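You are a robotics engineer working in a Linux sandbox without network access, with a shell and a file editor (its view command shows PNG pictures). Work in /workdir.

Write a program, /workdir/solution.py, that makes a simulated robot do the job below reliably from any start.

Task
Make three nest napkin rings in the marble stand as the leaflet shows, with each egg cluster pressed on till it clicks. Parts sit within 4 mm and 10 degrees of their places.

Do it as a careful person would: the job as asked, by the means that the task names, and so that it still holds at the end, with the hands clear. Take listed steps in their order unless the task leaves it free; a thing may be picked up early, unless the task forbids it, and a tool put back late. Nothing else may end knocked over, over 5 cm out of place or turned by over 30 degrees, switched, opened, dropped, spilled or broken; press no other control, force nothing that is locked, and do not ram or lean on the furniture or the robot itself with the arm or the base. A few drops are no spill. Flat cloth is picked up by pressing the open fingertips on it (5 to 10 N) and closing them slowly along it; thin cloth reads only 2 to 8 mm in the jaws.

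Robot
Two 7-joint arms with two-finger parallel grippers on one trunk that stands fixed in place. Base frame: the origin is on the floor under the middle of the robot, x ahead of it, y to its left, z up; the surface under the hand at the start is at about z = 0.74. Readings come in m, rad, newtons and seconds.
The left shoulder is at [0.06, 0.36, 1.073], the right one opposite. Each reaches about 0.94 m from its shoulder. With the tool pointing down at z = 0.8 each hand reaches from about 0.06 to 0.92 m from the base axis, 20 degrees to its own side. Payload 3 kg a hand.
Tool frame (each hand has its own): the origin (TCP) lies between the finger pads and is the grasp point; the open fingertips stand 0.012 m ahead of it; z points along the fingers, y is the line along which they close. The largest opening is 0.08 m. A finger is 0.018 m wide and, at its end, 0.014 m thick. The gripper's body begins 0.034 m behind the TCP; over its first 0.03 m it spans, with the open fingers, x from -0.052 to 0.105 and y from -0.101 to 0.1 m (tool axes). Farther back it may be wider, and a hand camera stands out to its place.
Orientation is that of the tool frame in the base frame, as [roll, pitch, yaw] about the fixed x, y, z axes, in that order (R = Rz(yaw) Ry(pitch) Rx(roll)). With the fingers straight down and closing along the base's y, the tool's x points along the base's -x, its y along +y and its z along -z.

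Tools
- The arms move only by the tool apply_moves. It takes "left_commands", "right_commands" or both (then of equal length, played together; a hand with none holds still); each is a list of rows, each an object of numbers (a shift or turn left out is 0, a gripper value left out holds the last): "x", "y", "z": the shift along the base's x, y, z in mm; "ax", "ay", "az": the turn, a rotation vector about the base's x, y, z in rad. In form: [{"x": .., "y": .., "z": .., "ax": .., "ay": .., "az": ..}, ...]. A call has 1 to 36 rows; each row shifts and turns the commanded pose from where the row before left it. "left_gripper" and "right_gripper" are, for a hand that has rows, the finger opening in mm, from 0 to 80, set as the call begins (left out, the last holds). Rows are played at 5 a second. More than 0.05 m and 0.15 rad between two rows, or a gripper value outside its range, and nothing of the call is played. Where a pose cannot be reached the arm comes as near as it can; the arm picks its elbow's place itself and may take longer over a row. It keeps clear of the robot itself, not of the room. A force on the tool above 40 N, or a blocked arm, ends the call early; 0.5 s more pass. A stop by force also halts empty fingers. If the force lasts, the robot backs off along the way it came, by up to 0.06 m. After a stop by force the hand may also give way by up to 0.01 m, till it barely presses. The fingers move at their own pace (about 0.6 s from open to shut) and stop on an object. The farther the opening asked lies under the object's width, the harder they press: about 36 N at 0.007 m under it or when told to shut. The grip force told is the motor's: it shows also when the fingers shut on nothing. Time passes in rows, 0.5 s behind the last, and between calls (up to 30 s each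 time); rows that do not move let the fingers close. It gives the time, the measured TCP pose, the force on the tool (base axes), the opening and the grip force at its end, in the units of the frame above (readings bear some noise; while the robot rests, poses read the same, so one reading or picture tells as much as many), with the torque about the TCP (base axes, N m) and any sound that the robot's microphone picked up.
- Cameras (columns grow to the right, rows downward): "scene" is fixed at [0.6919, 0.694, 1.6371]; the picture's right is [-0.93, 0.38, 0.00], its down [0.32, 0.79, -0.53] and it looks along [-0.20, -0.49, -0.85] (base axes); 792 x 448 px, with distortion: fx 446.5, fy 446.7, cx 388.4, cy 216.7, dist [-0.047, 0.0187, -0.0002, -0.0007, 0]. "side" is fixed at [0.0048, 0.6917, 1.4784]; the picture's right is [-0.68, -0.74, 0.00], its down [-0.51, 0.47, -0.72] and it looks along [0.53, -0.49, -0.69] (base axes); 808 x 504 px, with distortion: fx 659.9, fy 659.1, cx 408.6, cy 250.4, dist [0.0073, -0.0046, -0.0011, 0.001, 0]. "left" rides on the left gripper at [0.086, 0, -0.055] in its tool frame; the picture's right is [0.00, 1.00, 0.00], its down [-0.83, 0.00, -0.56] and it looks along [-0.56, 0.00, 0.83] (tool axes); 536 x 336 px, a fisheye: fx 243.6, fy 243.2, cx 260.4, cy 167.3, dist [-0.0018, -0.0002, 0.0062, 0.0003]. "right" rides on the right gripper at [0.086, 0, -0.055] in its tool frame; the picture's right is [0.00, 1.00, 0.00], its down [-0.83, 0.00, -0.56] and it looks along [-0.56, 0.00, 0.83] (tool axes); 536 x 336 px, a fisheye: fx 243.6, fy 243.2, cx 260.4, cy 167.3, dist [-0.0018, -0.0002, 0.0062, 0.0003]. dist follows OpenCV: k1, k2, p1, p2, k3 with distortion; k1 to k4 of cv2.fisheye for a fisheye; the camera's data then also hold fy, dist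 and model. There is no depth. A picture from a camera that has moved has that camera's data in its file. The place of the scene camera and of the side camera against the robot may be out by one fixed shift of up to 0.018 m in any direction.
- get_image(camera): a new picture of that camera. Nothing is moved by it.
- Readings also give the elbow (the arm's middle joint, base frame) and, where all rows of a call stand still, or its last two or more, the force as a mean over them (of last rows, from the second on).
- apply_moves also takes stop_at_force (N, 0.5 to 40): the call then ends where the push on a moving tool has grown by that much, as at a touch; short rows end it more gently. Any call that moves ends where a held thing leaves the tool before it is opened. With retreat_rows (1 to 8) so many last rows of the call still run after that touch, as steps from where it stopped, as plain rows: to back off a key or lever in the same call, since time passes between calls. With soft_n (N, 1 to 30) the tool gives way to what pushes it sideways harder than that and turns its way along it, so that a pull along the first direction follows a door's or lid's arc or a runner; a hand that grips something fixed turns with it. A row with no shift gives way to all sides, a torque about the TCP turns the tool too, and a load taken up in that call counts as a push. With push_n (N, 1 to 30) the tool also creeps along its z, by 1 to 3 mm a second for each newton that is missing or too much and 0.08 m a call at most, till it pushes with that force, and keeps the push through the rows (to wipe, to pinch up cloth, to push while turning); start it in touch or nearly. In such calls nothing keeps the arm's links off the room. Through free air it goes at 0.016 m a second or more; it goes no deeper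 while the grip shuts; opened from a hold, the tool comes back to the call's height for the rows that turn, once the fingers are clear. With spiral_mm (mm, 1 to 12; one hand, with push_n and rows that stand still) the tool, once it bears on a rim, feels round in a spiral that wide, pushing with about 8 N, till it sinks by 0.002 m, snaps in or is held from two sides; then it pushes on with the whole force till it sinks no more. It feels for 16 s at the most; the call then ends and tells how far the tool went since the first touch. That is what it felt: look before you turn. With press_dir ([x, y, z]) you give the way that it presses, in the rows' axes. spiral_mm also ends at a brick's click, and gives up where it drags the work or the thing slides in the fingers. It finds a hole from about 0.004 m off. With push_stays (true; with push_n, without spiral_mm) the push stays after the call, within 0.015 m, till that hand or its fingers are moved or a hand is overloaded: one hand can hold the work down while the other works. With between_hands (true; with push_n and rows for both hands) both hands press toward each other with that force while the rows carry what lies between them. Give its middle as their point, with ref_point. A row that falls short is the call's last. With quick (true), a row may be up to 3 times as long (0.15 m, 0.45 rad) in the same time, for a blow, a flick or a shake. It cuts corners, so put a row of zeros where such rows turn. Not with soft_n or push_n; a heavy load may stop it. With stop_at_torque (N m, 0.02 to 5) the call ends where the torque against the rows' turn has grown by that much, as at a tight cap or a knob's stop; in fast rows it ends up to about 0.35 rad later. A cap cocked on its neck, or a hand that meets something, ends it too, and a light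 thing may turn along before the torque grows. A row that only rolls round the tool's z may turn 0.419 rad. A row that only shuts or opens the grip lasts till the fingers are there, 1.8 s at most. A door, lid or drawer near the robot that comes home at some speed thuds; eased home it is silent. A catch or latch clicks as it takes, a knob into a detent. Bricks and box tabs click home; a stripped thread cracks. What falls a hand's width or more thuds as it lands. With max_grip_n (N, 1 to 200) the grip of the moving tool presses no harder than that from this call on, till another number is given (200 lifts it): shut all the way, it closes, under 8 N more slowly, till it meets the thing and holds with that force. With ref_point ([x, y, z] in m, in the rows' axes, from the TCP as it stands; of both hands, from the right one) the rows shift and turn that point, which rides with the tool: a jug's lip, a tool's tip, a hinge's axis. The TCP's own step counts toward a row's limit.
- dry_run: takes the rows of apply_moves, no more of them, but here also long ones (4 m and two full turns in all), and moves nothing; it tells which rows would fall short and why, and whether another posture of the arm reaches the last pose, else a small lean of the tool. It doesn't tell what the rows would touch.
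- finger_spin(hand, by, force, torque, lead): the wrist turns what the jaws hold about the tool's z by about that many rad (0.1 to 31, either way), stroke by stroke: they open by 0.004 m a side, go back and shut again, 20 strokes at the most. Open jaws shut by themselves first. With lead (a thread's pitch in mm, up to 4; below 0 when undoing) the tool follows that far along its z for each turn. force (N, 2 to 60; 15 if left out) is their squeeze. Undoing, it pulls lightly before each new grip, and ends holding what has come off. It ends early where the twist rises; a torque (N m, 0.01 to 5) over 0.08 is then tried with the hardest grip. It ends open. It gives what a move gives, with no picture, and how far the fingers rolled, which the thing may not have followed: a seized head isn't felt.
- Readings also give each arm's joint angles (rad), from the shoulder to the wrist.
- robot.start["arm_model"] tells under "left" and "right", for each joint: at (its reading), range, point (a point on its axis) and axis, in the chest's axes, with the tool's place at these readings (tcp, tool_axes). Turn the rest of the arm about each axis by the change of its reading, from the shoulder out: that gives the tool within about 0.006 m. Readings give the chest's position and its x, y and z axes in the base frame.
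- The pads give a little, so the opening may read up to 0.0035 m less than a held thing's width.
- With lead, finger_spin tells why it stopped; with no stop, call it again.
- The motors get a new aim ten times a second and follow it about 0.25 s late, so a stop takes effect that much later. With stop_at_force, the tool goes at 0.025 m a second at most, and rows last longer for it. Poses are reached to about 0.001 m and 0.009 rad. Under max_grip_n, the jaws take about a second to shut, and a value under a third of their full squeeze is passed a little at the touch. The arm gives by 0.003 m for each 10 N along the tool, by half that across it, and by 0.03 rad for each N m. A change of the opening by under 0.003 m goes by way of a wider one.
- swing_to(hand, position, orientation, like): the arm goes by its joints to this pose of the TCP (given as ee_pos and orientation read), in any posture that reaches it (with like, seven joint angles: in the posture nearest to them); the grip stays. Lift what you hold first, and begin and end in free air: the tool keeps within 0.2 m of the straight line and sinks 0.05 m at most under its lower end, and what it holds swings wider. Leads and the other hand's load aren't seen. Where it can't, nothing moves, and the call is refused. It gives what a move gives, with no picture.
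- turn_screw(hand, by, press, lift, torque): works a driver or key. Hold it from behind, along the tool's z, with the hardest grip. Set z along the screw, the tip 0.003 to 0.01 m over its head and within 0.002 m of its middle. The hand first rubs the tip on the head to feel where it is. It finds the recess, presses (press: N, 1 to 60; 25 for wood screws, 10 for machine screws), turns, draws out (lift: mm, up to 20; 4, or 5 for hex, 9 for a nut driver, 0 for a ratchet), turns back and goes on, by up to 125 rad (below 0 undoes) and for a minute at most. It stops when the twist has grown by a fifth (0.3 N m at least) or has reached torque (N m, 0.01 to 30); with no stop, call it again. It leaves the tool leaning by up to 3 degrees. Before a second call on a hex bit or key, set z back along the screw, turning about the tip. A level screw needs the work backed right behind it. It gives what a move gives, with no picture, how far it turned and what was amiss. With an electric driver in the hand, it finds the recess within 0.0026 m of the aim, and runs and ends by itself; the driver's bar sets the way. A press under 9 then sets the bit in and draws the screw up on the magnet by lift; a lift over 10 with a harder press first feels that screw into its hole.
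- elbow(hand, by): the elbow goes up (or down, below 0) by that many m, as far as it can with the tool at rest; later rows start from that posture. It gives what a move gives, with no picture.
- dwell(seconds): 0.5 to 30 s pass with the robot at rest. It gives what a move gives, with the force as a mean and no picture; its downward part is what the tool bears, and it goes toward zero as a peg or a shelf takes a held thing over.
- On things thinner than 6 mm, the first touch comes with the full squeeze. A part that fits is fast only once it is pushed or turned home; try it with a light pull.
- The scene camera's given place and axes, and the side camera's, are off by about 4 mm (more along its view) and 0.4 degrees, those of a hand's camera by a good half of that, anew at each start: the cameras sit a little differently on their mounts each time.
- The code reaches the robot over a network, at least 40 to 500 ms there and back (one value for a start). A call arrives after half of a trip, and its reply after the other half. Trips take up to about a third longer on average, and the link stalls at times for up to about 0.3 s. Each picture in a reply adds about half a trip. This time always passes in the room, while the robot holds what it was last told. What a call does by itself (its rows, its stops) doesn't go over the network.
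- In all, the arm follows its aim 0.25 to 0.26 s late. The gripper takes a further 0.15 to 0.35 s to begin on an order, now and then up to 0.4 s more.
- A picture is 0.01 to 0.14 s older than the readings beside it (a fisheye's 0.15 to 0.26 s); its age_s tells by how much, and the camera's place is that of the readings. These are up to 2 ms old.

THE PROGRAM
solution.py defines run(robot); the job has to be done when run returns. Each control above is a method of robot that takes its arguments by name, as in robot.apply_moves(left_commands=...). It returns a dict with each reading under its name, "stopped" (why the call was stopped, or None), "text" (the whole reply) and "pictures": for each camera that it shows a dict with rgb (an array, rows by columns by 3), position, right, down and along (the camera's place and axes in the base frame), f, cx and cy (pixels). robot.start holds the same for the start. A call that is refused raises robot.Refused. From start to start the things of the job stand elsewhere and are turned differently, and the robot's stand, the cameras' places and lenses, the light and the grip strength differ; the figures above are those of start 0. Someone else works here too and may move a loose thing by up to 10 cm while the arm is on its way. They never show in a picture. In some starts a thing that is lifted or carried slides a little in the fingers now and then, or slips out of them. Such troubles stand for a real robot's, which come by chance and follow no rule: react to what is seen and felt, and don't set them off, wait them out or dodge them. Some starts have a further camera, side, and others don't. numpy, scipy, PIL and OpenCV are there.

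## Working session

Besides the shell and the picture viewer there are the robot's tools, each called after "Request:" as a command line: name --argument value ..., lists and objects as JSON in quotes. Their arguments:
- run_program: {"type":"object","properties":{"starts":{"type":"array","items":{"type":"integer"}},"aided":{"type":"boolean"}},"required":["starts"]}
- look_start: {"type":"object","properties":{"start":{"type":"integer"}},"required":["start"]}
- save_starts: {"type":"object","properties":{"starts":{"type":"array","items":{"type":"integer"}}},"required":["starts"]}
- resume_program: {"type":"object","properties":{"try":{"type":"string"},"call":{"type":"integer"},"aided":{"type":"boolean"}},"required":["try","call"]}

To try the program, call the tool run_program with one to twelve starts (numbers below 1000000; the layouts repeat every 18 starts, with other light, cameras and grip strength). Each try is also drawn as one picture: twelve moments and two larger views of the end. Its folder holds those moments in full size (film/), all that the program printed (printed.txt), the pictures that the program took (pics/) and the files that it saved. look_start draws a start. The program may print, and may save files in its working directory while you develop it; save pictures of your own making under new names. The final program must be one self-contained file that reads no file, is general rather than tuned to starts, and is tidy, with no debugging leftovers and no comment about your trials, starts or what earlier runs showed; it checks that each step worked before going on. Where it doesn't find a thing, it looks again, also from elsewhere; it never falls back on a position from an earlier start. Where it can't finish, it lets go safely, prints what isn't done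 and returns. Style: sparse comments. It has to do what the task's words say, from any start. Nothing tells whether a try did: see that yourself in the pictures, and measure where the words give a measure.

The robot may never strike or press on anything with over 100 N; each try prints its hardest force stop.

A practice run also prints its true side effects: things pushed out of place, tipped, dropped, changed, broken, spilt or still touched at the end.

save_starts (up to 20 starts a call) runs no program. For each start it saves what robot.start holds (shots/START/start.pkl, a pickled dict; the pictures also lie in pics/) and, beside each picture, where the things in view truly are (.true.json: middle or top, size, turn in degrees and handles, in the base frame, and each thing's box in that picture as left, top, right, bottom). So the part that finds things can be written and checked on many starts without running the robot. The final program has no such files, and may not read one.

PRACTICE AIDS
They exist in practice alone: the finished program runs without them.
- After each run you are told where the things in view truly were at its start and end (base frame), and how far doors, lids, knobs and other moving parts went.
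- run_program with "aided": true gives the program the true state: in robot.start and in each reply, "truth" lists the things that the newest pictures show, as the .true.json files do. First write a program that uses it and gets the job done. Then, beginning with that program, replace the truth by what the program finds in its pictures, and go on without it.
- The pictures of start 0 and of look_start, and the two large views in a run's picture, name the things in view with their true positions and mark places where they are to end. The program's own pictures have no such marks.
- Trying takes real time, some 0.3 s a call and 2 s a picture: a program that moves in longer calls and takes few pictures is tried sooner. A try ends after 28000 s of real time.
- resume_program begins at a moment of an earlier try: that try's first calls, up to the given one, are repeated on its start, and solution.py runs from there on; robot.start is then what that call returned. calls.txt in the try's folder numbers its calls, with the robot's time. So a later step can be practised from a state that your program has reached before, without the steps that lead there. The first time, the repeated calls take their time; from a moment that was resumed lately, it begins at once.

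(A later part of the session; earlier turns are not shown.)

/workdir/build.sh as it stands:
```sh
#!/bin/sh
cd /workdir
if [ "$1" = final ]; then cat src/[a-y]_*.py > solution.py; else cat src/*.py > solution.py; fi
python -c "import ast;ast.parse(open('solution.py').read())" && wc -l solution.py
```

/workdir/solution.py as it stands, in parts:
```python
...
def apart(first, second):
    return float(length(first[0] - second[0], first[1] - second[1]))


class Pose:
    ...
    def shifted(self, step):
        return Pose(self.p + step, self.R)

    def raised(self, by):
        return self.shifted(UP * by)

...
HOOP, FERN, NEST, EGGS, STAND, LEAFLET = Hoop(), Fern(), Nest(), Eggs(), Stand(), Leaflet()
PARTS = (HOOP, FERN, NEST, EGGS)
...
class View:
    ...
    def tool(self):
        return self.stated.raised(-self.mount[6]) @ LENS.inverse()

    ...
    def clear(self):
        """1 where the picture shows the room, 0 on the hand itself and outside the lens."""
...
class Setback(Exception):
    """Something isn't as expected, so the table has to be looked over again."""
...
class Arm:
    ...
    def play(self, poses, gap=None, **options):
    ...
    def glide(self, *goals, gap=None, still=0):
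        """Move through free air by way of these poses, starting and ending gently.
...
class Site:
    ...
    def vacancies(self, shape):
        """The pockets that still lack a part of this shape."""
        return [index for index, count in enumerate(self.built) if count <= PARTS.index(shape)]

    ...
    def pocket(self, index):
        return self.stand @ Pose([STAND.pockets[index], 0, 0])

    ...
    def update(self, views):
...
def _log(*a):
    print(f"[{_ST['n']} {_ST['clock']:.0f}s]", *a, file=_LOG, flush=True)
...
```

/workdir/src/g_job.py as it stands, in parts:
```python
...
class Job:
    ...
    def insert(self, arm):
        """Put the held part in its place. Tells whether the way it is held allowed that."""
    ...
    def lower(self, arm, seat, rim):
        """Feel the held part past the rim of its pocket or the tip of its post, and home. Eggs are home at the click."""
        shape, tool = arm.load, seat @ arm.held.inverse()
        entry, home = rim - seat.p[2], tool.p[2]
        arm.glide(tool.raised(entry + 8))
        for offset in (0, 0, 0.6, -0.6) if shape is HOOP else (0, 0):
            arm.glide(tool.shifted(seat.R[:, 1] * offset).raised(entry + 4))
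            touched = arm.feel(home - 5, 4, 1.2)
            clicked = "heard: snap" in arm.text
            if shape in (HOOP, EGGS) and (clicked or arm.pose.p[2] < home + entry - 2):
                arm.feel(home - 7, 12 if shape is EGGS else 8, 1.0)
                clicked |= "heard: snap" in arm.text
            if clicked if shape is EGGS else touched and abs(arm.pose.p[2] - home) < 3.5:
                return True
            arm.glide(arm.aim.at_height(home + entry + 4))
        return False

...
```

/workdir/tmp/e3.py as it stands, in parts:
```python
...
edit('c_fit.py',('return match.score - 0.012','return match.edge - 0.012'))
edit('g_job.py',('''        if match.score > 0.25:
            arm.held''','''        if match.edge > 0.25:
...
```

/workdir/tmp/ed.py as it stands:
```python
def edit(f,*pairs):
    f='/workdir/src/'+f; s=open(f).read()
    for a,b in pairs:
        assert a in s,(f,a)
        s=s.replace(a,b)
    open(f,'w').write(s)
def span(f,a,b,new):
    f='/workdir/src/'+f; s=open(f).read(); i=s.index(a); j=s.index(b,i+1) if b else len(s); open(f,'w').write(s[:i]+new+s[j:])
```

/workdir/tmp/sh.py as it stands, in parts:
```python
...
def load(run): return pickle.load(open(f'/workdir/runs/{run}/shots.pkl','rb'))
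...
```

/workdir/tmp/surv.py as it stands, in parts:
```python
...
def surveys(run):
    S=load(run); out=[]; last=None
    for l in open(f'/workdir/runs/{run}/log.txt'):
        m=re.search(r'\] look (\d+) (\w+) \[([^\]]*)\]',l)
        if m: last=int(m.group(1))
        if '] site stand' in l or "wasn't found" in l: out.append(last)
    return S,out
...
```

View /workdir/runs/020_start46/film.png

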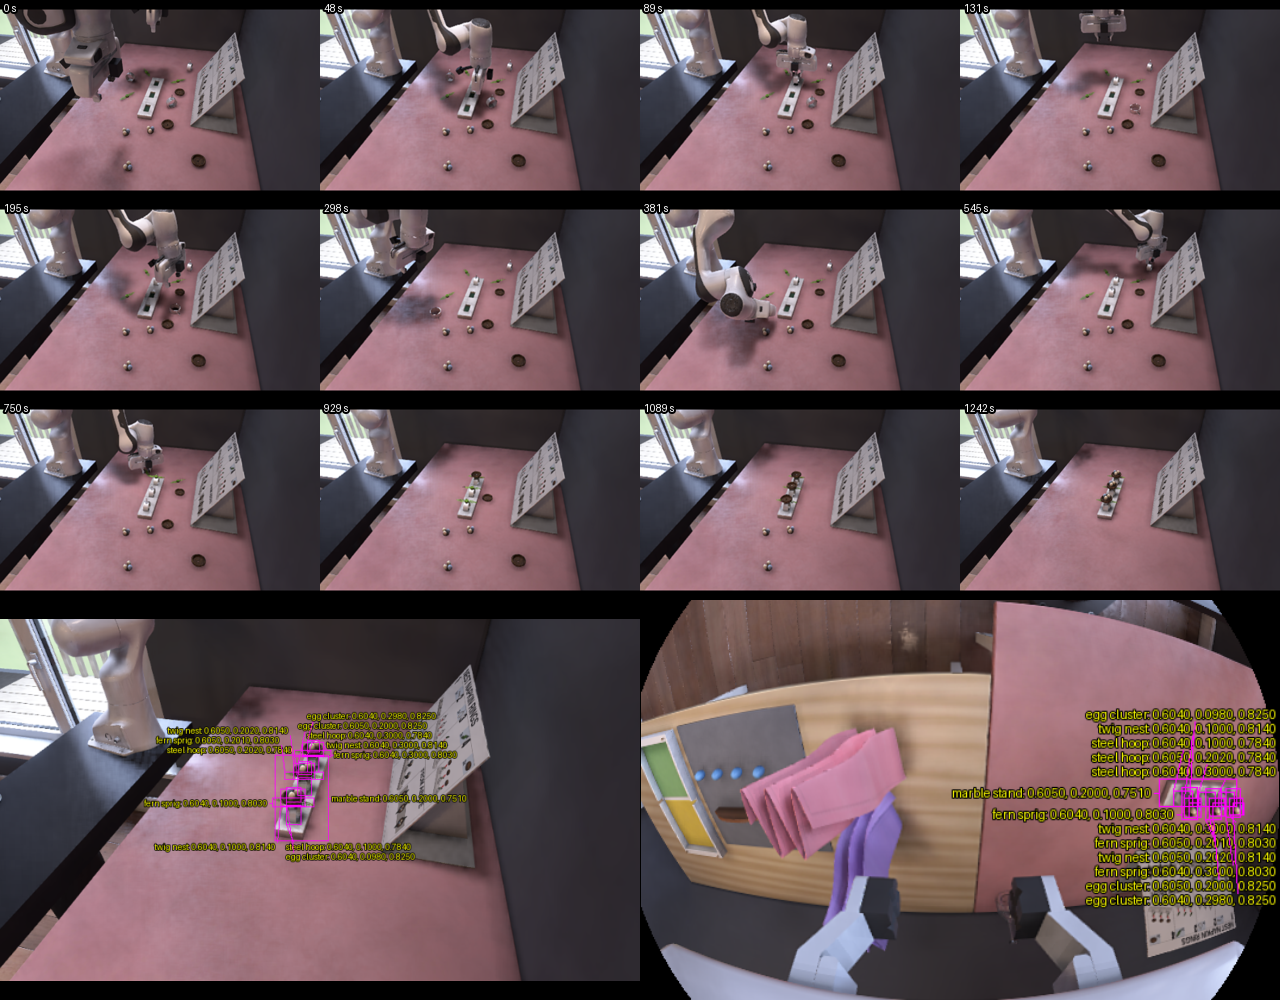

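```bash
cd /workdir; grep -H SETBACK runs/01[0-1]_*/log.txt runs/01[3-5]_*/log.txt runs/019*/log.txt runs/020*/log.txt 2>/dev/null | cut -c1-170 | sed 's/runs\///; s/\/log.txt//' | head -70; cat tmp/stray_tail.py | head -60
```

```text
010_start24:[90 207s] SETBACK the fingers didn't get hold of a hoop
011_start19:[81 203s] SETBACK no hoop was found within reach
011_start28:[118 239s] SETBACK a fern is no longer where it was
011_start29:[42 113s] SETBACK a hoop slipped out of the fingers
011_start29:[96 259s] SETBACK no hoop was found within reach
011_start29:[116 307s] SETBACK no hoop was found within reach
011_start29:[134 358s] SETBACK no hoop was found within reach
011_start29:[152 411s] SETBACK no hoop was found within reach
011_start29:[170 459s] SETBACK no hoop was found within reach
011_start30:[93 206s] SETBACK a fern slipped out of the fingers
011_start32:[39 81s] SETBACK there is no free spot for a hoop
011_start32:[78 203s] SETBACK the stand is no longer where it was
011_start32:[149 343s] SETBACK a fern is no longer where it was
019_start36:[71 142s] SETBACK the hoop slipped out of the fingers
019_start36:[134 276s] SETBACK a tumbled hoop has been put down anew
019_start36:[190 406s] SETBACK the hoop slipped out of the fingers
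019_start36:[268 543s] SETBACK a tumbled hoop has been put down anew
019_start36:[347 714s] SETBACK the hoop slipped out of the fingers
019_start36:[546 1148s] SETBACK the stand is no longer where it was
019_start37:[265 520s] SETBACK the right hand didn't get to where it was sent
019_start40:[147 278s] SETBACK the fern is no longer where it was
019_start41:[112 210s] SETBACK the fern slipped out of the fingers
020_start46:[61 124s] SETBACK the hoop slipped out of the fingers
020_start46:[194 274s] SETBACK a tumbled hoop has been put down anew
020_start46:[252 396s] SETBACK a tumbled hoop has been put down anew
020_start46:[321 556s] SETBACK the hoop slipped out of the fingers
020_start46:[470 883s] SETBACK the fingers didn't get hold of the nest
020_start49:[98 205s] SETBACK the fern is no longer where it was
020_start50:[157 302s] SETBACK the fern is no longer where it was
020_start51:[144 316s] SETBACK the fingers didn't get hold of the fern
020_start53:[158 345s] SETBACK the fingers didn't get hold of the fern

class _Dropped(Exception): pass
def _experiment(robot):
    job = Job(robot); job.survey(); rng = np.random.default_rng(int(job.site.stand.p[0] * 100)); out = []
    names = {HOOP: 'steel hoop', FERN: 'fern sprig', NEST: 'twig nest', EGGS: 'egg cluster'}
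    trig = {}; play = Arm.play; strays = []
    def dplay(arm, poses, gap=None, **o):
        if trig and arm.load and not o:
            for i, p in enumerate(poses):
                if i and apart((p @ arm.held).p, trig['at']) < trig['d']:
                    if i > 2: play(arm, poses[:i - 1])
                    w = arm.grasp.width; arm.load = None; trig['where'] = (p @ arm.held).p
                    rest = poses[max(i - 2, 0):i + 1]
                    play(arm, rest + rest[-1:] * 3, w + 8)
                    raise _Dropped()
        play(arm, poses, gap, **o)
    Arm.play = dplay
    obst = Site.obstacles
    Site.obstacles = lambda s, but=None: np.vstack([obst(s, but)] + strays)
    plan = [[(HOOP, 0, 0), (HOOP, 1, 0), (HOOP, 2, 0), (FERN, 0, 1), (FERN, 1, 0), (FERN, 2, 0), (NEST, 1, 1), (NEST, 2, 0), (EGGS, 2, 1), (EGGS, 2, 1), (NEST, 0, 1), (EGGS, 1, 1)],
            [(HOOP, 0, 1), (HOOP, 2, 1), (HOOP, 1, 0), (FERN, 1, 1), (FERN, 1, 1), (NEST, 1, 1), (EGGS, 1, 1)]][int(rng.random() < 0.4)]
    for shape, index, drop in plan:
        for attempt in range(3):
            trig.clear(); before = job.site.built[index]
            try:
                if drop: trig.update(at=job.site.pocket(index).p, d=max(rng.uniform(0, 70), 3 if shape in (NEST, EGGS) else 27))
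                job.step(shape, index)
                if job.site.built[index] > before: break
            except _Dropped:
                at, d = trig['where'], trig['d']; trig.clear()
                arm = max(job.arms, key=lambda a: np.linalg.norm(a.pose.p - a.rest.p))
                arm.glide(arm.aim.at_height(170), gap=80, still=3); arm.look()
                known = [p.pose.p for p in job.site.loose] + [s.mean(0) for s in strays] + [job.site.pocket(i).p for i, c in enumerate(job.site.built) if c > PARTS.index(shape)]
                T = [t for t in _ST['truth'] if t['name'] == names[shape] and min([apart(np.array(t['centre']) * 1000, k) for k in known] + [99]) > 9]
                if not T: out.append(shape.name[0] + '?'); break
                t = min(T, key=lambda t: apart(np.array(t['centre']) * 1000, at)); c = np.array(t['centre']) * 1000 - [0, 0, 740]
                strays.append(c + dots(circle(26, 0, 12), circle(26, 20, 12), circle(26, -10, 12)))
                l = job.site.pocket(index).local(c); first = len(_SHOTS)
                spot = c + rng.normal(size=3) * 10
                for yaw, pitch, z in ((65, 0, 135), (20, 20, 135), (-20, -12, 150), (-65, 0, 135), (120, 0, 135), (-120, 0, 135)):
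                    tool = level_tool(*spot[:2], z, rad(yaw), rad(pitch))
                    if arm.strain(tool) < 8 and clearance(tool, 80, job.site.obstacles()) > 12: job.look_from(arm, tool, 80)
                out.append(f"{shape.name[0]}:d{d:.0f},h{at[2]:.0f},t{t['tilt']},y{l[1]:.0f},z{t['foot_top_z'][0] * 1000 - 740:.0f}")
                _SHOTS[first - 1]['stray'] = dict(shape=shape.name, truth=t, first=first, last=len(_SHOTS), at=at, index=index, built=list(job.site.built), stand=(job.site.stand.p, job.site.stand.R), tag=out[-1])
                _log('STRAY', out[-1], first, len(_SHOTS))
                break
            except Setback as e:
                out.append(str(e)[:24].replace(' ', '_')); trig.clear()
                for arm in job.arms:
                    if arm.load: arm.open(70)
                try: job.survey()
                except Setback: pass
    print(' '.join(out))
    job.survey()
_run = _experiment
```

```bash
cd /workdir; grep -B22 -A22 'LOWER egg cluster False' runs/020_start43/log.txt | cut -c1-230 | tail -36; grep -B16 -A22 'LOWER egg cluster False' runs/020_start48/log.txt | cut -c1-230 | tail -36
```

```text
[260 571s]     r 17 [-117.3  110.9   78. ] {} -> [573.9 -42.9 853.5] gap 27.6 F [0.7, 0.0, 0.0]  
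[261 575s]     r 17 [-122.3  117.   -48. ] {} -> [451.8  74.3 805.2] gap 27.6 F [-0.9, 0.8, -0.7]  
[263 580s]     r 17 [135.8 102.6  60.9] {} -> [587.4 176.8 866. ] gap 27.6 F [-0.3, -0.8, -0.5]  
[264 580s] look 57 right [586.3 177.7 125.3] yaw -168.1 tilt 0.3 bias [-0.8 -1.1  0.3] [-0.1 -0.   0. ]
[264 580s] fit egg cluster [586.5 179.9 103.1] yaw -78.7 tilt 0.4 off [ 0.3  0.  -0.1] rot [-0.   0.7  0.6] score 0.78 e 0.78 c 0.94 n 79
[264 580s] fit ring3 [586.3 180.3   0. ] yaw -74.1 tilt 0.0 off [-0.1 -1.9 -0. ] rot [-0.   0.  -3.6] score 0.42 e 0.42 c 0.75 n 181
[265 583s]     r 4 [  0.1   0.2 -18.3] {} -> [587.8 176.5 847.5] gap 27.6 F [0.9, 0.0, -0.6]  
[266 584s]     r 3 [-0.1  0.2 -3.9] {} -> [587.6 176.5 843.7] gap 27.6 F [-1.3, 0.8, 0.2]  
[267 587s]     r 12 [  0.    0.  -13.9] {'stop_at_force': 4} -> [587.6 177.3 839.8] gap 27.6 F [0.0, 0.2, 0.9] stopped in row 7 (right hand): the force on the tool changed by as much as was asked; the commanded pose now lies on th
[268 588s]     r 3 [0.  0.  4.1] {} -> [587.8 176.7 844. ] gap 27.6 F [-0.1, 0.6, -0.4]  
[269 590s]     r 3 [-0.1  0.2 -0. ] {} -> [587.6 176.8 843.9] gap 27.6 F [0.1, 0.7, 0.2]  
[270 592s]     r 12 [  0.   0. -14.] {'stop_at_force': 4} -> [587.2 177.5 839.6] gap 27.6 F [-0.4, 0.1, 1.0] stopped in row 7 (right hand): the force on the tool changed by as much as was asked; the commanded pose now lies on the 
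[271 593s]     r 3 [0.  0.  4.3] {} -> [587.  177.2 844. ] gap 27.6 F [0.2, -0.6, 0.4]  
[271 593s] LOWER egg cluster False [-0.5  0.1  9.1]
[272 595s]     r 3 [ 0.  0. 15.] {} -> [587.3 177.3 859.4] gap 27.6 F [-0.1, 0.2, 0.6]  
[273 597s]     r 4 [ 0.2 -0.1  6.9] {} -> [587.1 177.2 866. ] gap 27.6 F [-0.2, 0.1, 0.7]  
[274 597s] look 58 right [586.3 177.9 125.2] yaw -167.2 tilt 0.6 bias [-0.6 -0.8  0.3] [-0.1  0.  -0. ]
[274 597s] fit egg cluster [586.4 180.2 103.1] yaw -77.9 tilt 0.3 off [ 0.2 -0.  -0.1] rot [-0.   0.5  0.2] score 0.79 e 0.79 c 0.97 n 79
[274 597s] fit ring3 [584.4 179.8   0. ] yaw -78.1 tilt 0.0 off [-1.9  0.   0. ] rot [ 0.  -0.   0.4] score 0.42 e 0.42 c 0.76 n 181
[275 599s]     r 4 [ -2.   -0.3 -18. ] {} -> [585.6 176.5 847.3] gap 27.6 F [-0.4, -1.1, 0.1]  
[276 601s]     r 3 [-0.1  0.1 -3.9] {} -> [585.6 176.4 843.6] gap 27.6 F [0.2, 0.8, 0.5]  
[277 604s]     r 12 [  0.    0.  -13.9] {'stop_at_force': 4} -> [586.  176.7 835.4] gap 27.6 F [1.4, -0.5, 0.3] stopped in row 10 (right hand): the force on the tool changed by as much as was asked; the commanded pose now lies on 
[278 606s]     r 8 [ 0.   0.  -7.5] {'stop_at_force': 12} -> [586.3 177.7 835.2] gap 27.6 F [0.5, 0.6, 0.8] stopped in row 8 (right hand): the force on the tool changed by as much as was asked; the commanded pose now lies on the r
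[278 606s] LOWER egg cluster True [0.8 0.9 0.3]
[279 608s]     r 4 [0. 0. 0.] {'right_gripper': 41.5} -> [585.3 177.2 835.6] gap 41.5 F [0.0, 0.1, -0.2]  
[280 610s]     r 5 [ 0.  0. 45.] {} -> [585.8 176.7 880.4] gap 41.5 F [-0.1, 0.0, -0.1]  
[282 617s]     r 20 [ 275.9 -358.8    0.4] {'right_gripper': 50.0} -> [ 861.2 -181.4  880.3] gap 49.7 F [0.3, 0.6, 0.3]  
[283 617s] look 59 right [ 860.6 -180.7  139.5] yaw -161.1 tilt 11.9 bias [-0.4 -0.9  0.2] [-0.  0. -0.]
[283 617s] fit egg cluster [ 864. -176.    0.] yaw 48.7 tilt 0.0 off [ 3.2 -1.6  0.7] rot [-0.1  0.   0.4] score 0.57 e 0.57 c 0.98 n 103
[284 620s]     r 5 [  2.5   2.4 -56. ] {'right_gripper': 50.0} -> [ 864.5 -179.8  824.7] gap 49.7 F [0.1, -0.4, -0.8]  
[285 621s]     r 4 [ -0.1   0.1 -17.8] {'right_gripper': 50.0} -> [ 863.8 -179.7  806.8] gap 49.7 F [-0.1, -0.5, -0.9]  
[286 621s] look 60 right [ 862.9 -178.8   65.9] yaw -161.6 tilt 11.9 bias [-0.6 -1.1  0.4] [-0. -0. -0.]
[286 621s] fit egg cluster [ 864.  -175.9    0. ] yaw 48.2 tilt 0.0 off [ 0. -0.  0.] rot [-0.1  0.   0.5] score 0.60 e 0.60 c 0.90 n 101
[286 621s] APPROACH True egg cluster [ 864.  -175.9    0. ] yaw 48.2 tilt 0.0 right  [ 863.3 -178.6   24.1] yaw -161.8 tilt 12.0
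[287 624s]     r 3 [0.3 0.  0. ] {} -> [ 863.8 -179.7  806.9] gap 49.7 F [0.6, -0.3, -0.1]  
[288 627s]     r 14 [  0.    0.  -41.8] {'stop_at_force': 4} -> [ 863.6 -179.6  765.2] gap 49.7 F [0.8, -0.7, -0.4]  
[235 471s]     l 14 [33.2 99.8 42.7] {} -> [516.6 147.5 831.1] gap 27.8 F [0.2, 0.4, -0.4]  
[236 475s]     l 14 [ 33.3 101.6  23.3] {} -> [550.1 248.2 853.6] gap 27.8 F [1.1, -0.1, 0.6]  
[237 478s]     l 14 [97.5 43.8 13.7] {} -> [647.1 291.6 867.4] gap 27.8 F [0.2, -0.2, 0.1]  
[238 478s] look 54 left [647.4 291.7 126.5] yaw 1.5 tilt 0.3 bias [-0.3  0.1 -0.3] [-0.1 -0.1 -0. ]
[238 478s] fit egg cluster [646.7 294.  103. ] yaw -88.2 tilt 0.3 off [ 0.1 -0.1 -0.1] rot [ 0.   0.4 -0.3] score 0.75 e 0.75 c 1.00 n 80
[238 478s] fit ring3 [645.8 294.4   0. ] yaw -88.4 tilt 0.0 off [ 1.   0.2 -0. ] rot [ 0.  -0.   0.2] score 0.57 e 0.57 c 0.81 n 181
[239 480s]     l 4 [ -1.2  -0.2 -18.2] {} -> [646.5 291.9 849.3] gap 27.8 F [0.1, -0.1, -0.1]  
[240 481s]     l 3 [-0.1  0.1 -4. ] {} -> [646.7 291.7 845.1] gap 27.8 F [0.3, -0.1, 0.3]  
[241 483s]     l 12 [  0.    0.  -13.9] {'stop_at_force': 4} -> [646.4 292.2 840.5] gap 27.8 F [0.4, 0.5, 0.1] stopped in row 7 (left hand): the force on the tool changed by as much as was asked; the commanded pose now lies on the
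[242 485s]     l 3 [0.  0.  4.9] {} -> [647.1 291.4 845.1] gap 27.8 F [0.2, -0.1, -0.8]  
[243 486s]     l 3 [-0.4  0.2  0.1] {} -> [647.  291.5 844.9] gap 27.8 F [-0.1, -0.4, 0.4]  
[244 488s]     l 12 [  0.    0.  -13.9] {'stop_at_force': 4} -> [646.4 292.6 840.5] gap 27.8 F [0.0, -0.4, 0.2] stopped in row 7 (left hand): the force on the tool changed by as much as was asked; the commanded pose now lies on th
[245 489s]     l 3 [0.  0.  4.9] {} -> [646.5 292.6 844.9] gap 27.8 F [1.0, -0.7, -0.3]  
[245 489s] LOWER egg cluster False [0.4 0.4 8.5]
[246 490s]     l 3 [ 0.  0. 15.] {} -> [645.8 292.3 860.8] gap 27.8 F [-0.5, 0.6, -0.1]  
[247 492s]     l 4 [-0.2 -0.1  7. ] {} -> [645.7 292.6 868. ] gap 27.8 F [0.0, -0.1, -0.3]  
[248 492s] look 55 left [646.  292.5 127.2] yaw 1.5 tilt 0.4 bias [-0.3 -0.1 -0.4] [-0.1 -0.1  0. ]
[248 492s] fit egg cluster [645.3 294.6 103.7] yaw -88.1 tilt 0.0 off [ 0.1 -0.  -0. ] rot [ 0.   0.4 -0.1] score 0.75 e 0.75 c 1.00 n 80
[248 492s] fit ring3 [645.7 294.5   0. ] yaw -87.7 tilt 0.0 off [ 0.1  0.  -0. ] rot [-0.  -0.  -0.5] score 0.58 e 0.58 c 0.77 n 180
[249 494s]     l 4 [ -0.    0.1 -18.2] {} -> [645.1 293.5 849.3] gap 27.8 F [0.2, 0.0, -0.1]  
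[250 495s]     l 3 [ 0.2 -0.3 -4. ] {} -> [645.8 292.1 845.5] gap 27.8 F [-0.7, -0.4, -0.1]  
[251 498s]     l 12 [  0.   0. -14.] {'stop_at_force': 4} -> [645.2 292.8 836.7] gap 27.8 F [-1.5, 0.9, -1.3] stopped in row 9 (left hand): the force on the tool changed by as much as was asked; the commanded pose now lies on the 
[252 500s]     l 8 [ 0.   0.  -7.4] {'stop_at_force': 12} -> [646.8 292.4 836.7] gap 27.8 F [-0.4, 0.5, 0.2] stopped in row 8 (left hand): the force on the tool changed by as much as was asked; the commanded pose now lies on the r
[252 500s] LOWER egg cluster True [0.9 0.  0.4]
[253 502s]     l 4 [0. 0. 0.] {'left_gripper': 41.5} -> [646.3 293.3 836.8] gap 42.0 F [0.9, 0.9, 0.0]  
[254 504s]     l 5 [ 0.  0. 45.] {} -> [645.3 291.7 880.6] gap 42.0 F [-0.3, -0.6, 0.7]  
[255 507s]     l 13 [ 45.3 -43.9  -0.7] {'left_gripper': 50.0} -> [691.3 248.8 879.6] gap 49.8 F [-0.9, 0.4, 0.5]  
[256 510s]     l 13 [ 45.4 -43.8   0.3] {'left_gripper': 50.0} -> [736.9 205.1 880.5] gap 49.8 F [-1.1, 0.4, 0.1]  
[257 513s]     l 13 [ 45.5 -44.    0.1] {'left_gripper': 50.0} -> [783.1 161.2 881. ] gap 49.8 F [0.4, -0.2, 0.3]  
[258 513s] look 56 left [782.8 161.1 139.9] yaw -148.8 tilt 0.1 bias [-0.3 -0.  -0. ] [0.  0.1 0. ]
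[258 513s] fit egg cluster [781.  163.3   0. ] yaw -177.8 tilt 0.0 off [ 0.4 -0.6 -0. ] rot [-0.  0. -1.] score 0.69 e 0.69 c 1.00 n 101
[259 515s]     l 5 [  0.    0.5 -56. ] {'left_gripper': 50.0} -> [783.2 161.7 823.7] gap 49.8 F [0.3, 0.6, 0.7]  
[260 517s]     l 4 [ -0.2  -0.1 -18.9] {'left_gripper': 50.0} -> [782.3 160.9 806. ] gap 49.8 F [0.2, -0.2, 0.3]  
[261 517s] look 57 left [781.9 160.8  65. ] yaw -147.8 tilt 0.1 bias [-0.4 -0.1 -0.1] [0.1 0.1 0. ]
[261 517s] fit egg cluster [781.  163.1   0. ] yaw -177.9 tilt 0.0 off [-0.1  0.2  0. ] rot [ 0.  -0.   0.1] score 0.69 e 0.69 c 1.00 n 101
[261 517s] APPROACH True egg cluster [781.  163.1   0. ] yaw -177.9 tilt 0.0 left  [782.2 161.1  22.5] yaw -147.9 tilt 0.0
```

```bash
cd /workdir/tmp; cat > e4.py <<'EOF'
from ed import *
edit('g_job.py',('''        for offset in (0, 0, 0.6, -0.6) if shape is HOOP else (0, 0):
            arm.glide(tool.shifted(seat.R[:, 1] * offset).raised(entry + 4))
''','''        for offset in np.array([(0, 0), (0, 1), (0, -1), (1, 0), (-1, 0)]) * (0.6 if shape is HOOP else 1.4):
            arm.glide(tool.shifted(seat.R[:, :2] @ offset).raised(entry + 4))
'''))
EOF
python e4.py; cat > inject_tail.py <<'EOF'

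def _experiment(robot):
    seed = int(abs(robot.start['right_ee_pos'][0]) * 1e4 + robot.start['pictures']['left']['rgb'].sum() % 1000)
    rng = np.random.default_rng(seed)
    plan = {(PARTS[k], int(rng.integers(3))): rng.uniform(0, _FAR) for k in rng.choice(_KINDS, 2, replace=False)}
    trig = {}; play = Arm.play; insert = Job.insert
    def dplay(arm, poses, gap=None, **o):
        if trig and arm.load and not o:
            for i, p in enumerate(poses):
                if i and apart((p @ arm.held).p, trig['at']) < trig['d']:
                    if i > 2: play(arm, poses[:i - 1])
                    w = arm.grasp.width; name = arm.load.name; arm.load = None; where = (p @ arm.held).p
                    rest = poses[max(i - 2, 0):i + 1]
                    play(arm, rest + rest[-1:] * 3, w + 8)
                    rest = poses[i:]
                    if len(rest) > 1: play(arm, rest, w + 14)
                    _log('INJECT', name, where, trig['d']); d = trig['d']; trig.clear()
                    raise Setback(f"INJ {name} d{d:.0f} h{where[2]:.0f} {_ST['n']}")
        play(arm, poses, gap, **o)
    def dinsert(job, arm):
        index = job.site.vacancies(arm.load)[0]; trig.clear()
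        if (arm.load, index) in plan and not arm.grasp.interim:
            trig.update(at=job.site.pocket(index).p, d=max(plan.pop((arm.load, index)), 3 if arm.load in (NEST, EGGS) else 27))
        try: return insert(job, arm)
        finally: trig.clear()
    Arm.play = dplay; Job.insert = dinsert
    _real(robot)
_real = _run; _run = _experiment; _FAR = 90; _KINDS = [0, 1, 2, 3]
EOF
cd ..; ./build.sh; cat tmp/inject_tail.py >> solution.py
```

```text
1781 solution.py
```

Request:
run_program --starts '[54,55,56,57,58,59,60,61]' --aided true

```text
start 54: the program ran to its end; ended at 1163 s after 551 calls; force stops 0; side effects: none; picture: runs/021_start54/film.png
truly, at the start (base frame, m): marble stand middle [0.423, 0.309, 0.751], turned -20.0 degrees; steel hoop middle [0.395, 0.51, 0.773], turned 62.0 degrees; fern sprig middle [0.52, 0.528, 0.744], turned -172.0 degrees; twig nest middle [0.586, -0.046, 0.747], turned 136.0 degrees; steel hoop middle [0.58, 0.541, 0.773], turned 88.0 degrees; fern sprig middle [0.663, 0.3, 0.744], turned 143.0 degrees; twig nest middle [0.737, -0.125, 0.747], turned 158.0 degrees; steel hoop middle [0.641, 0.519, 0.773], turned 144.0 degrees; fern sprig middle [0.725, 0.41, 0.744], turned 49.0 degrees; twig nest middle [0.533, 0.185, 0.747], turned -91.0 degrees; egg cluster middle [0.676, 0.204, 0.753], turned -158.0 degrees; egg cluster middle [0.647, 0.111, 0.753], turned -12.0 degrees; egg cluster middle [0.736, 0.133, 0.753], turned 28.0 degrees
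truly, at the end (base frame, m): marble stand middle [0.423, 0.309, 0.751], turned -20.0 degrees; steel hoop middle [0.424, 0.308, 0.784], turned -20.0 degrees; fern sprig middle [0.425, 0.308, 0.803], turned 161.0 degrees; twig nest middle [0.33, 0.341, 0.814], turned 177.0 degrees; steel hoop middle [0.517, 0.275, 0.784], turned 160.0 degrees; fern sprig middle [0.517, 0.275, 0.803], turned 162.0 degrees; twig nest middle [0.425, 0.308, 0.814], turned -161.0 degrees; steel hoop middle [0.329, 0.341, 0.784], turned 160.0 degrees; fern sprig middle [0.329, 0.342, 0.803], turned -20.0 degrees; twig nest middle [0.517, 0.275, 0.814], turned -12.0 degrees; egg cluster middle [0.519, 0.274, 0.825], turned -19.0 degrees; egg cluster middle [0.331, 0.341, 0.825], turned -19.0 degrees; egg cluster middle [0.426, 0.308, 0.825], turned -18.0 degrees
INJ hoop d27 h72 86
exam hoop 0.69 t89 122
put down 165
a tumbled hoop has been put down anew
exam hoop 0.59 t0 199
put down 239
the fern slipped out of the fingers
exam fern 0.70 t1 327
INJ nest d67 h101 425
exam nest 0.54 t1 459
calls 551 pics 115 clock 1162.7 cpu 145

start 55: the program ran to its end; ended at 1163 s after 530 calls; force stops 0; side effects: none; picture: runs/021_start55/film.png
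truly, at the start (base frame, m): marble stand middle [0.707, 0.064, 0.751], turned -101.0 degrees; steel hoop middle [0.815, 0.051, 0.773], turned 48.0 degrees; fern sprig middle [0.825, 0.354, 0.744], turned 123.0 degrees; twig nest middle [0.592, 0.061, 0.747], turned -6.0 degrees; steel hoop middle [0.583, 0.185, 0.773], turned -83.0 degrees; fern sprig middle [0.805, 0.466, 0.744], turned 98.0 degrees; twig nest middle [0.67, -0.262, 0.747], turned -127.0 degrees; steel hoop middle [0.572, 0.391, 0.773], turned 65.0 degrees; fern sprig middle [0.641, 0.47, 0.744], turned -100.0 degrees; twig nest middle [0.594, -0.053, 0.747], turned -52.0 degrees; egg cluster middle [0.805, -0.12, 0.753], turned -64.0 degrees; egg cluster middle [0.814, -0.028, 0.753], turned -59.0 degrees; egg cluster middle [0.515, 0.007, 0.753], turned 121.0 degrees
truly, at the end (base frame, m): marble stand middle [0.707, 0.064, 0.751], turned -101.0 degrees; steel hoop middle [0.687, -0.034, 0.784], turned 78.0 degrees; fern sprig middle [0.687, -0.034, 0.803], turned 78.0 degrees; twig nest middle [0.726, 0.162, 0.814], turned -17.0 degrees; steel hoop middle [0.727, 0.162, 0.784], turned -102.0 degrees; fern sprig middle [0.707, 0.065, 0.803], turned 79.0 degrees; twig nest middle [0.706, 0.065, 0.814], turned -108.0 degrees; steel hoop middle [0.706, 0.065, 0.784], turned 79.0 degrees; fern sprig middle [0.726, 0.162, 0.803], turned -101.0 degrees; twig nest middle [0.687, -0.034, 0.814], turned -153.0 degrees; egg cluster middle [0.706, 0.063, 0.825], turned -101.0 degrees; egg cluster middle [0.686, -0.036, 0.825], turned -102.0 degrees; egg cluster middle [0.726, 0.16, 0.825], turned -101.0 degrees
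put down 83
INJ hoop d27 h37 98
exam hoop 0.56 t0 132
put down 230
a tumbled hoop has been put down anew
exam hoop 0.62 t0 264
INJ fern d75 h89 318
exam fern 0.60 t1 348
calls 530 pics 102 clock 1163.2 cpu 141

start 56: the program ran to its end; ended at 1493 s after 778 calls; force stops 0; side effects: none; picture: runs/021_start56/film.png
truly, at the start (base frame, m): marble stand middle [0.578, 0.223, 0.751], turned 104.0 degrees; steel hoop middle [0.604, 0.552, 0.773], turned 67.0 degrees; fern sprig middle [0.444, 0.241, 0.744], turned -71.0 degrees; twig nest middle [0.522, -0.025, 0.747], turned -99.0 degrees; steel hoop middle [0.539, 0.421, 0.773], turned -116.0 degrees; fern sprig middle [0.718, 0.461, 0.744], turned -99.0 degrees; twig nest middle [0.469, -0.18, 0.747], turned 42.0 degrees; steel hoop middle [0.743, 0.252, 0.773], turned -98.0 degrees; fern sprig middle [0.355, 0.358, 0.744], turned 165.0 degrees; twig nest middle [0.738, 0.157, 0.747], turned -29.0 degrees; egg cluster middle [0.464, 0.124, 0.753], turned -58.0 degrees; egg cluster middle [0.634, 0.008, 0.753], turned 56.0 degrees; egg cluster middle [0.69, 0.282, 0.753], turned -172.0 degrees; bud vase middle [0.97, -0.31, 0.815], turned -70.0 degrees
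truly, at the end (base frame, m): marble stand middle [0.578, 0.223, 0.751], turned 104.0 degrees; steel hoop middle [0.577, 0.223, 0.784], turned 104.0 degrees; fern sprig middle [0.552, 0.32, 0.803], turned -76.0 degrees; twig nest middle [0.578, 0.224, 0.814], turned 6.0 degrees; steel hoop middle [0.553, 0.32, 0.784], turned -76.0 degrees; fern sprig middle [0.578, 0.224, 0.803], turned -90.0 degrees; twig nest middle [0.603, 0.127, 0.814], turned 86.0 degrees; steel hoop middle [0.603, 0.127, 0.784], turned -76.0 degrees; fern sprig middle [0.602, 0.127, 0.803], turned 104.0 degrees; twig nest middle [0.553, 0.32, 0.814], turned -45.0 degrees; egg cluster middle [0.603, 0.125, 0.825], turned -76.0 degrees; egg cluster middle [0.578, 0.221, 0.825], turned -75.0 degrees; egg cluster middle [0.553, 0.318, 0.825], turned -75.0 degrees
INJ hoop d27 h75 62
exam hoop 0.24 t47 97
exam hoop 0.59 t91 112
put down 244
a tumbled hoop has been put down anew
exam hoop 0.74 t90 275
put down 311
a tumbled hoop has been put down anew
exam hoop 0.66 t0 344
put down 385
the nest is no longer where it was
exam nest 0.59 t1 517
INJ nest d19 h92 553
exam nest 0.62 t37 587
put down 635
a tumbled nest has been put down anew
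exam nest 0.59 t0 672
calls 778 pics 141 clock 1493.2 cpu 246

start 57: the program ran to its end; ended at 1194 s after 508 calls; force stops 0; side effects: none; picture: runs/021_start57/film.png
truly, at the start (base frame, m): marble stand middle [0.589, 0.057, 0.751], turned -87.0 degrees; steel hoop middle [0.417, 0.038, 0.773], turned -105.0 degrees; fern sprig middle [0.681, 0.458, 0.744], turned 142.0 degrees; twig nest middle [0.486, 0.094, 0.747], turned 106.0 degrees; steel hoop middle [0.387, 0.172, 0.773], turned 176.0 degrees; fern sprig middle [0.534, 0.307, 0.744], turned -62.0 degrees; twig nest middle [0.61, -0.191, 0.747], turned 141.0 degrees; steel hoop middle [0.747, 0.074, 0.773], turned 37.0 degrees; fern sprig middle [0.484, 0.43, 0.744], turned 175.0 degrees; twig nest middle [0.464, -0.1, 0.747], turned -34.0 degrees; egg cluster middle [0.662, -0.095, 0.753], turned 85.0 degrees; egg cluster middle [0.664, -0.023, 0.753], turned -84.0 degrees; egg cluster middle [0.74, -0.185, 0.753], turned -18.0 degrees; leaflet middle [0.906, 0.064, 0.873], turned -92.0 degrees
truly, at the end (base frame, m): marble stand middle [0.589, 0.057, 0.751], turned -87.0 degrees; steel hoop middle [0.583, 0.157, 0.784], turned -87.0 degrees; fern sprig middle [0.594, -0.044, 0.803], turned 88.0 degrees; twig nest middle [0.588, 0.056, 0.814], turned 170.0 degrees; steel hoop middle [0.588, 0.056, 0.784], turned 93.0 degrees; fern sprig middle [0.584, 0.157, 0.803], turned -87.0 degrees; twig nest middle [0.583, 0.157, 0.814], turned 174.0 degrees; steel hoop middle [0.595, -0.044, 0.784], turned -87.0 degrees; fern sprig middle [0.588, 0.055, 0.803], turned -86.0 degrees; twig nest middle [0.594, -0.044, 0.814], turned -38.0 degrees; egg cluster middle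 [0.588, 0.054, 0.825], turned -88.0 degrees; egg cluster middle [0.595, -0.046, 0.825], turned -87.0 degrees; egg cluster middle [0.583, 0.155, 0.825], turned -87.0 degrees
INJ nest d79 h90 172
exam nest 0.55 t1 205
the nest didn't stay in its place
exam nest 0.54 t2 282
INJ egg cluster d86 h102 361
exam egg  0.69 t92 395
put down 421
a tumbled egg cluster has been put down anew
exam egg  0.62 t2 456
calls 508 pics 113 clock 1194.2 cpu 145

start 58: the program ran to its end; ended at 1325 s after 570 calls; force stops 0; side effects: none; picture: runs/021_start58/film.png
truly, at the start (base frame, m): marble stand middle [0.604, 0.135, 0.751], turned 11.0 degrees; steel hoop middle [0.471, -0.003, 0.773], turned 28.0 degrees; fern sprig middle [0.803, 0.427, 0.744], turned 4.0 degrees; twig nest middle [0.772, -0.051, 0.747], turned -127.0 degrees; steel hoop middle [0.56, 0.243, 0.773], turned 149.0 degrees; fern sprig middle [0.722, 0.427, 0.744], turned 28.0 degrees; twig nest middle [0.605, 0.011, 0.747], turned -99.0 degrees; steel hoop middle [0.758, 0.335, 0.773], turned -160.0 degrees; fern sprig middle [0.569, 0.518, 0.744], turned -165.0 degrees; twig nest middle [0.528, -0.193, 0.747], turned 51.0 degrees; egg cluster middle [0.423, -0.064, 0.753], turned 117.0 degrees; egg cluster middle [0.88, -0.166, 0.753], turned 123.0 degrees; egg cluster middle [0.689, -0.287, 0.753], turned 160.0 degrees
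truly, at the end (base frame, m): marble stand middle [0.604, 0.135, 0.751], turned 11.0 degrees; steel hoop middle [0.604, 0.136, 0.784], turned -169.0 degrees; fern sprig middle [0.703, 0.156, 0.803], turned 10.0 degrees; twig nest middle [0.702, 0.155, 0.814], turned -130.0 degrees; steel hoop middle [0.505, 0.116, 0.784], turned -169.0 degrees; fern sprig middle [0.506, 0.115, 0.803], turned 11.0 degrees; twig nest middle [0.506, 0.115, 0.814], turned -119.0 degrees; steel hoop middle [0.703, 0.155, 0.784], turned -169.0 degrees; fern sprig middle [0.604, 0.136, 0.803], turned -170.0 degrees; twig nest middle [0.604, 0.135, 0.814], turned 92.0 degrees; egg cluster middle [0.507, 0.116, 0.825], turned 11.0 degrees; egg cluster middle [0.606, 0.136, 0.825], turned 11.0 degrees; egg cluster middle [0.589, 0.075, 0.753], turned -18.0 degrees
INJ nest d62 h99 204
exam nest 0.54 t2 236
INJ egg cluster d58 h90 307
exam egg  0.69 t3 342
put down 361
no egg cluster was found that a hand can take
no egg cluster was found that a hand can take
no egg cluster was found that a hand can take
no egg cluster was found that a hand can take
no egg cluster was found that a hand can take
no egg cluster was found that a hand can take
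no egg cluster was found that a hand can take
no egg cluster was found that a hand can take
no egg cluster was found that a hand can take
no egg cluster was found that a hand can take
no egg cluster was found that a hand can take
no egg cluster was found that a hand can take
Not done: ring 3 lacks its egg cluster.
calls 570 pics 153 clock 1324.8 cpu 301

start 59: the program ran to its end; ended at 1795 s after 820 calls; force stops 0; side effects: none; picture: runs/021_start59/film.png
truly, at the start (base frame, m): marble stand middle [0.601, 0.101, 0.751], turned -90.0 degrees; steel hoop middle [0.454, 0.248, 0.773], turned 129.0 degrees; fern sprig middle [0.745, 0.421, 0.744], turned 0.0 degrees; twig nest middle [0.654, -0.181, 0.747], turned 81.0 degrees; steel hoop middle [0.7, 0.385, 0.773], turned 82.0 degrees; fern sprig middle [0.588, 0.327, 0.744], turned 165.0 degrees; twig nest middle [0.614, -0.308, 0.747], turned -26.0 degrees; steel hoop middle [0.529, 0.07, 0.773], turned 66.0 degrees; fern sprig middle [0.622, 0.474, 0.744], turned 134.0 degrees; twig nest middle [0.694, 0.221, 0.747], turned -82.0 degrees; egg cluster middle [0.533, -0.076, 0.753], turned 85.0 degrees; egg cluster middle [0.512, -0.213, 0.753], turned 8.0 degrees; egg cluster middle [0.697, 0.072, 0.753], turned -16.0 degrees
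truly, at the end (base frame, m): marble stand middle [0.601, 0.101, 0.751], turned -90.0 degrees; steel hoop middle [0.602, 0.2, 0.784], turned 90.0 degrees; fern sprig middle [0.601, 0.101, 0.803], turned 91.0 degrees; twig nest middle [0.654, -0.181, 0.747], turned 81.0 degrees; steel hoop middle [0.601, 0.101, 0.784], turned 90.0 degrees; fern sprig middle [0.579, 0.137, 0.767], turned 136.0 degrees; twig nest middle [0.614, -0.308, 0.747], turned -26.0 degrees; steel hoop middle [0.601, 0.0, 0.784], turned 90.0 degrees; fern sprig middle [0.602, 0.2, 0.803], turned 84.0 degrees; twig nest middle [0.694, 0.221, 0.747], turned -82.0 degrees; egg cluster middle [0.533, -0.076, 0.753], turned 85.0 degrees; egg cluster middle [0.512, -0.213, 0.753], turned 8.0 degrees; egg cluster middle [0.697, 0.072, 0.753], turned -16.0 degrees
INJ hoop d49 h84 84
exam hoop 0.19 t94 115
exam hoop 0.20 t14 129
exam hoop 0.24 t87 143
exam hoop 0.23 t105 158
exam hoop 0.66 t91 172
put down 201
a tumbled hoop has been put down anew
exam hoop 0.59 t0 237
INJ fern d38 h90 296
exam fern 0.78 t0 327
the fingers didn't get hold of the fern
exam fern 0.75 t14 378
the fingers didn't get hold of the fern
exam fern 0.68 t1 449
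exam fern 0.75 t14 464
the fingers didn't get hold of the fern
exam fern 0.72 t0 542
no fern was found that a hand can take
exam fern 0.73 t14 601
no fern was found that a hand can take
exam fern 0.75 t0 637
no fern was found that a hand can take
exam fern 0.74 t0 672
no fern was found that a hand can take
exam fern 0.75 t14 707
no fern was found that a hand can take
exam fern 0.70 t0 743
no fern was found that a hand can take
exam fern 0.73 t14 779
no fern was found that a hand can take
exam fern 0.73 t0 816
no fern was found that a hand can take
Not done: ring 1 lacks its nest, egg cluster.
Not done: ring 2 lacks its nest, egg cluster.
Not done: ring 3 lacks its fern, nest, egg cluster.
calls 820 pics 204 clock 1795.2 cpu 477

start 60: the program ran to its end; ended at 1325 s after 566 calls; force stops 0; side effects: none; picture: runs/021_start60/film.png
truly, at the start (base frame, m): marble stand middle [0.624, 0.121, 0.751], turned -87.0 degrees; steel hoop middle [0.479, 0.416, 0.773], turned 147.0 degrees; fern sprig middle [0.396, 0.257, 0.744], turned -73.0 degrees; twig nest middle [0.603, -0.133, 0.747], turned -90.0 degrees; steel hoop middle [0.545, 0.341, 0.773], turned -172.0 degrees; fern sprig middle [0.642, 0.398, 0.744], turned 101.0 degrees; twig nest middle [0.508, 0.058, 0.747], turned -4.0 degrees; steel hoop middle [0.727, 0.005, 0.773], turned -106.0 degrees; fern sprig middle [0.508, 0.178, 0.744], turned -172.0 degrees; twig nest middle [0.597, -0.283, 0.747], turned -125.0 degrees; egg cluster middle [0.743, -0.243, 0.753], turned -14.0 degrees; egg cluster middle [0.675, -0.116, 0.753], turned -180.0 degrees; egg cluster middle [0.503, -0.253, 0.753], turned 99.0 degrees
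truly, at the end (base frame, m): marble stand middle [0.624, 0.121, 0.751], turned -87.0 degrees; steel hoop middle [0.618, 0.221, 0.784], turned 93.0 degrees; fern sprig middle [0.623, 0.12, 0.803], turned -86.0 degrees; twig nest middle [0.619, 0.222, 0.814], turned -56.0 degrees; steel hoop middle [0.624, 0.119, 0.784], turned 93.0 degrees; fern sprig middle [0.619, 0.221, 0.803], turned 93.0 degrees; twig nest middle [0.629, 0.021, 0.814], turned -124.0 degrees; steel hoop middle [0.629, 0.021, 0.784], turned -87.0 degrees; fern sprig middle [0.629, 0.02, 0.803], turned -60.0 degrees; twig nest middle [0.623, 0.12, 0.814], turned -90.0 degrees; egg cluster middle [0.629, 0.019, 0.825], turned -88.0 degrees; egg cluster middle [0.624, 0.117, 0.825], turned -86.0 degrees; egg cluster middle [0.619, 0.219, 0.825], turned -87.0 degrees
INJ nest d11 h96 221
exam nest 0.49 t2 255
the stand is no longer where it was
put down 278
INJ egg cluster d30 h96 359
exam egg  0.65 t91 391
put down 417
a tumbled egg cluster has been put down anew
exam egg  0.58 t96 451
put down 475
a tumbled egg cluster has been put down anew
the left arm was stopped: stopped in row 12 (left hand): the arm was blocked (forearm on something outside); the commanded pose is now the measured one
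exam egg  0.65 t2 512
calls 566 pics 121 clock 1324.7 cpu 176

start 61: the program ran to its end; ended at 830 s after 405 calls; force stops 0; side effects: none; picture: runs/021_start61/film.png
truly, at the start (base frame, m): marble stand middle [0.585, 0.18, 0.751], turned -78.0 degrees; steel hoop middle [0.694, 0.051, 0.773], turned -96.0 degrees; fern sprig middle [0.756, 0.185, 0.744], turned 113.0 degrees; twig nest middle [0.443, 0.212, 0.747], turned 97.0 degrees; steel hoop middle [0.441, 0.149, 0.773], turned 165.0 degrees; fern sprig middle [0.713, 0.454, 0.744], turned 139.0 degrees; twig nest middle [0.452, 0.065, 0.747], turned 33.0 degrees; steel hoop middle [0.577, 0.383, 0.773], turned 151.0 degrees; fern sprig middle [0.384, 0.366, 0.744], turned -84.0 degrees; twig nest middle [0.794, -0.111, 0.747], turned -177.0 degrees; egg cluster middle [0.691, -0.154, 0.753], turned 90.0 degrees; egg cluster middle [0.866, -0.175, 0.753], turned 48.0 degrees; egg cluster middle [0.71, -0.082, 0.753], turned -76.0 degrees
truly, at the end (base frame, m): marble stand middle [0.585, 0.18, 0.751], turned -78.0 degrees; steel hoop middle [0.584, 0.18, 0.784], turned -78.0 degrees; fern sprig middle [0.565, 0.276, 0.803], turned 103.0 degrees; twig nest middle [0.565, 0.276, 0.814], turned 47.0 degrees; steel hoop middle [0.606, 0.083, 0.784], turned 102.0 degrees; fern sprig middle [0.606, 0.084, 0.803], turned 103.0 degrees; twig nest middle [0.584, 0.179, 0.814], turned -16.0 degrees; steel hoop middle [0.565, 0.276, 0.784], turned 101.0 degrees; fern sprig middle [0.584, 0.18, 0.803], turned -77.0 degrees; twig nest middle [0.607, 0.083, 0.814], turned -165.0 degrees; egg cluster middle [0.585, 0.178, 0.825], turned -77.0 degrees; egg cluster middle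 [0.607, 0.081, 0.825], turned -78.0 degrees; egg cluster middle [0.565, 0.274, 0.825], turned -77.0 degrees
INJ hoop d67 h90 64
exam hoop 0.59 t0 98
INJ nest d68 h89 235
exam nest 0.56 t1 269
calls 405 pics 87 clock 829.9 cpu 86
```

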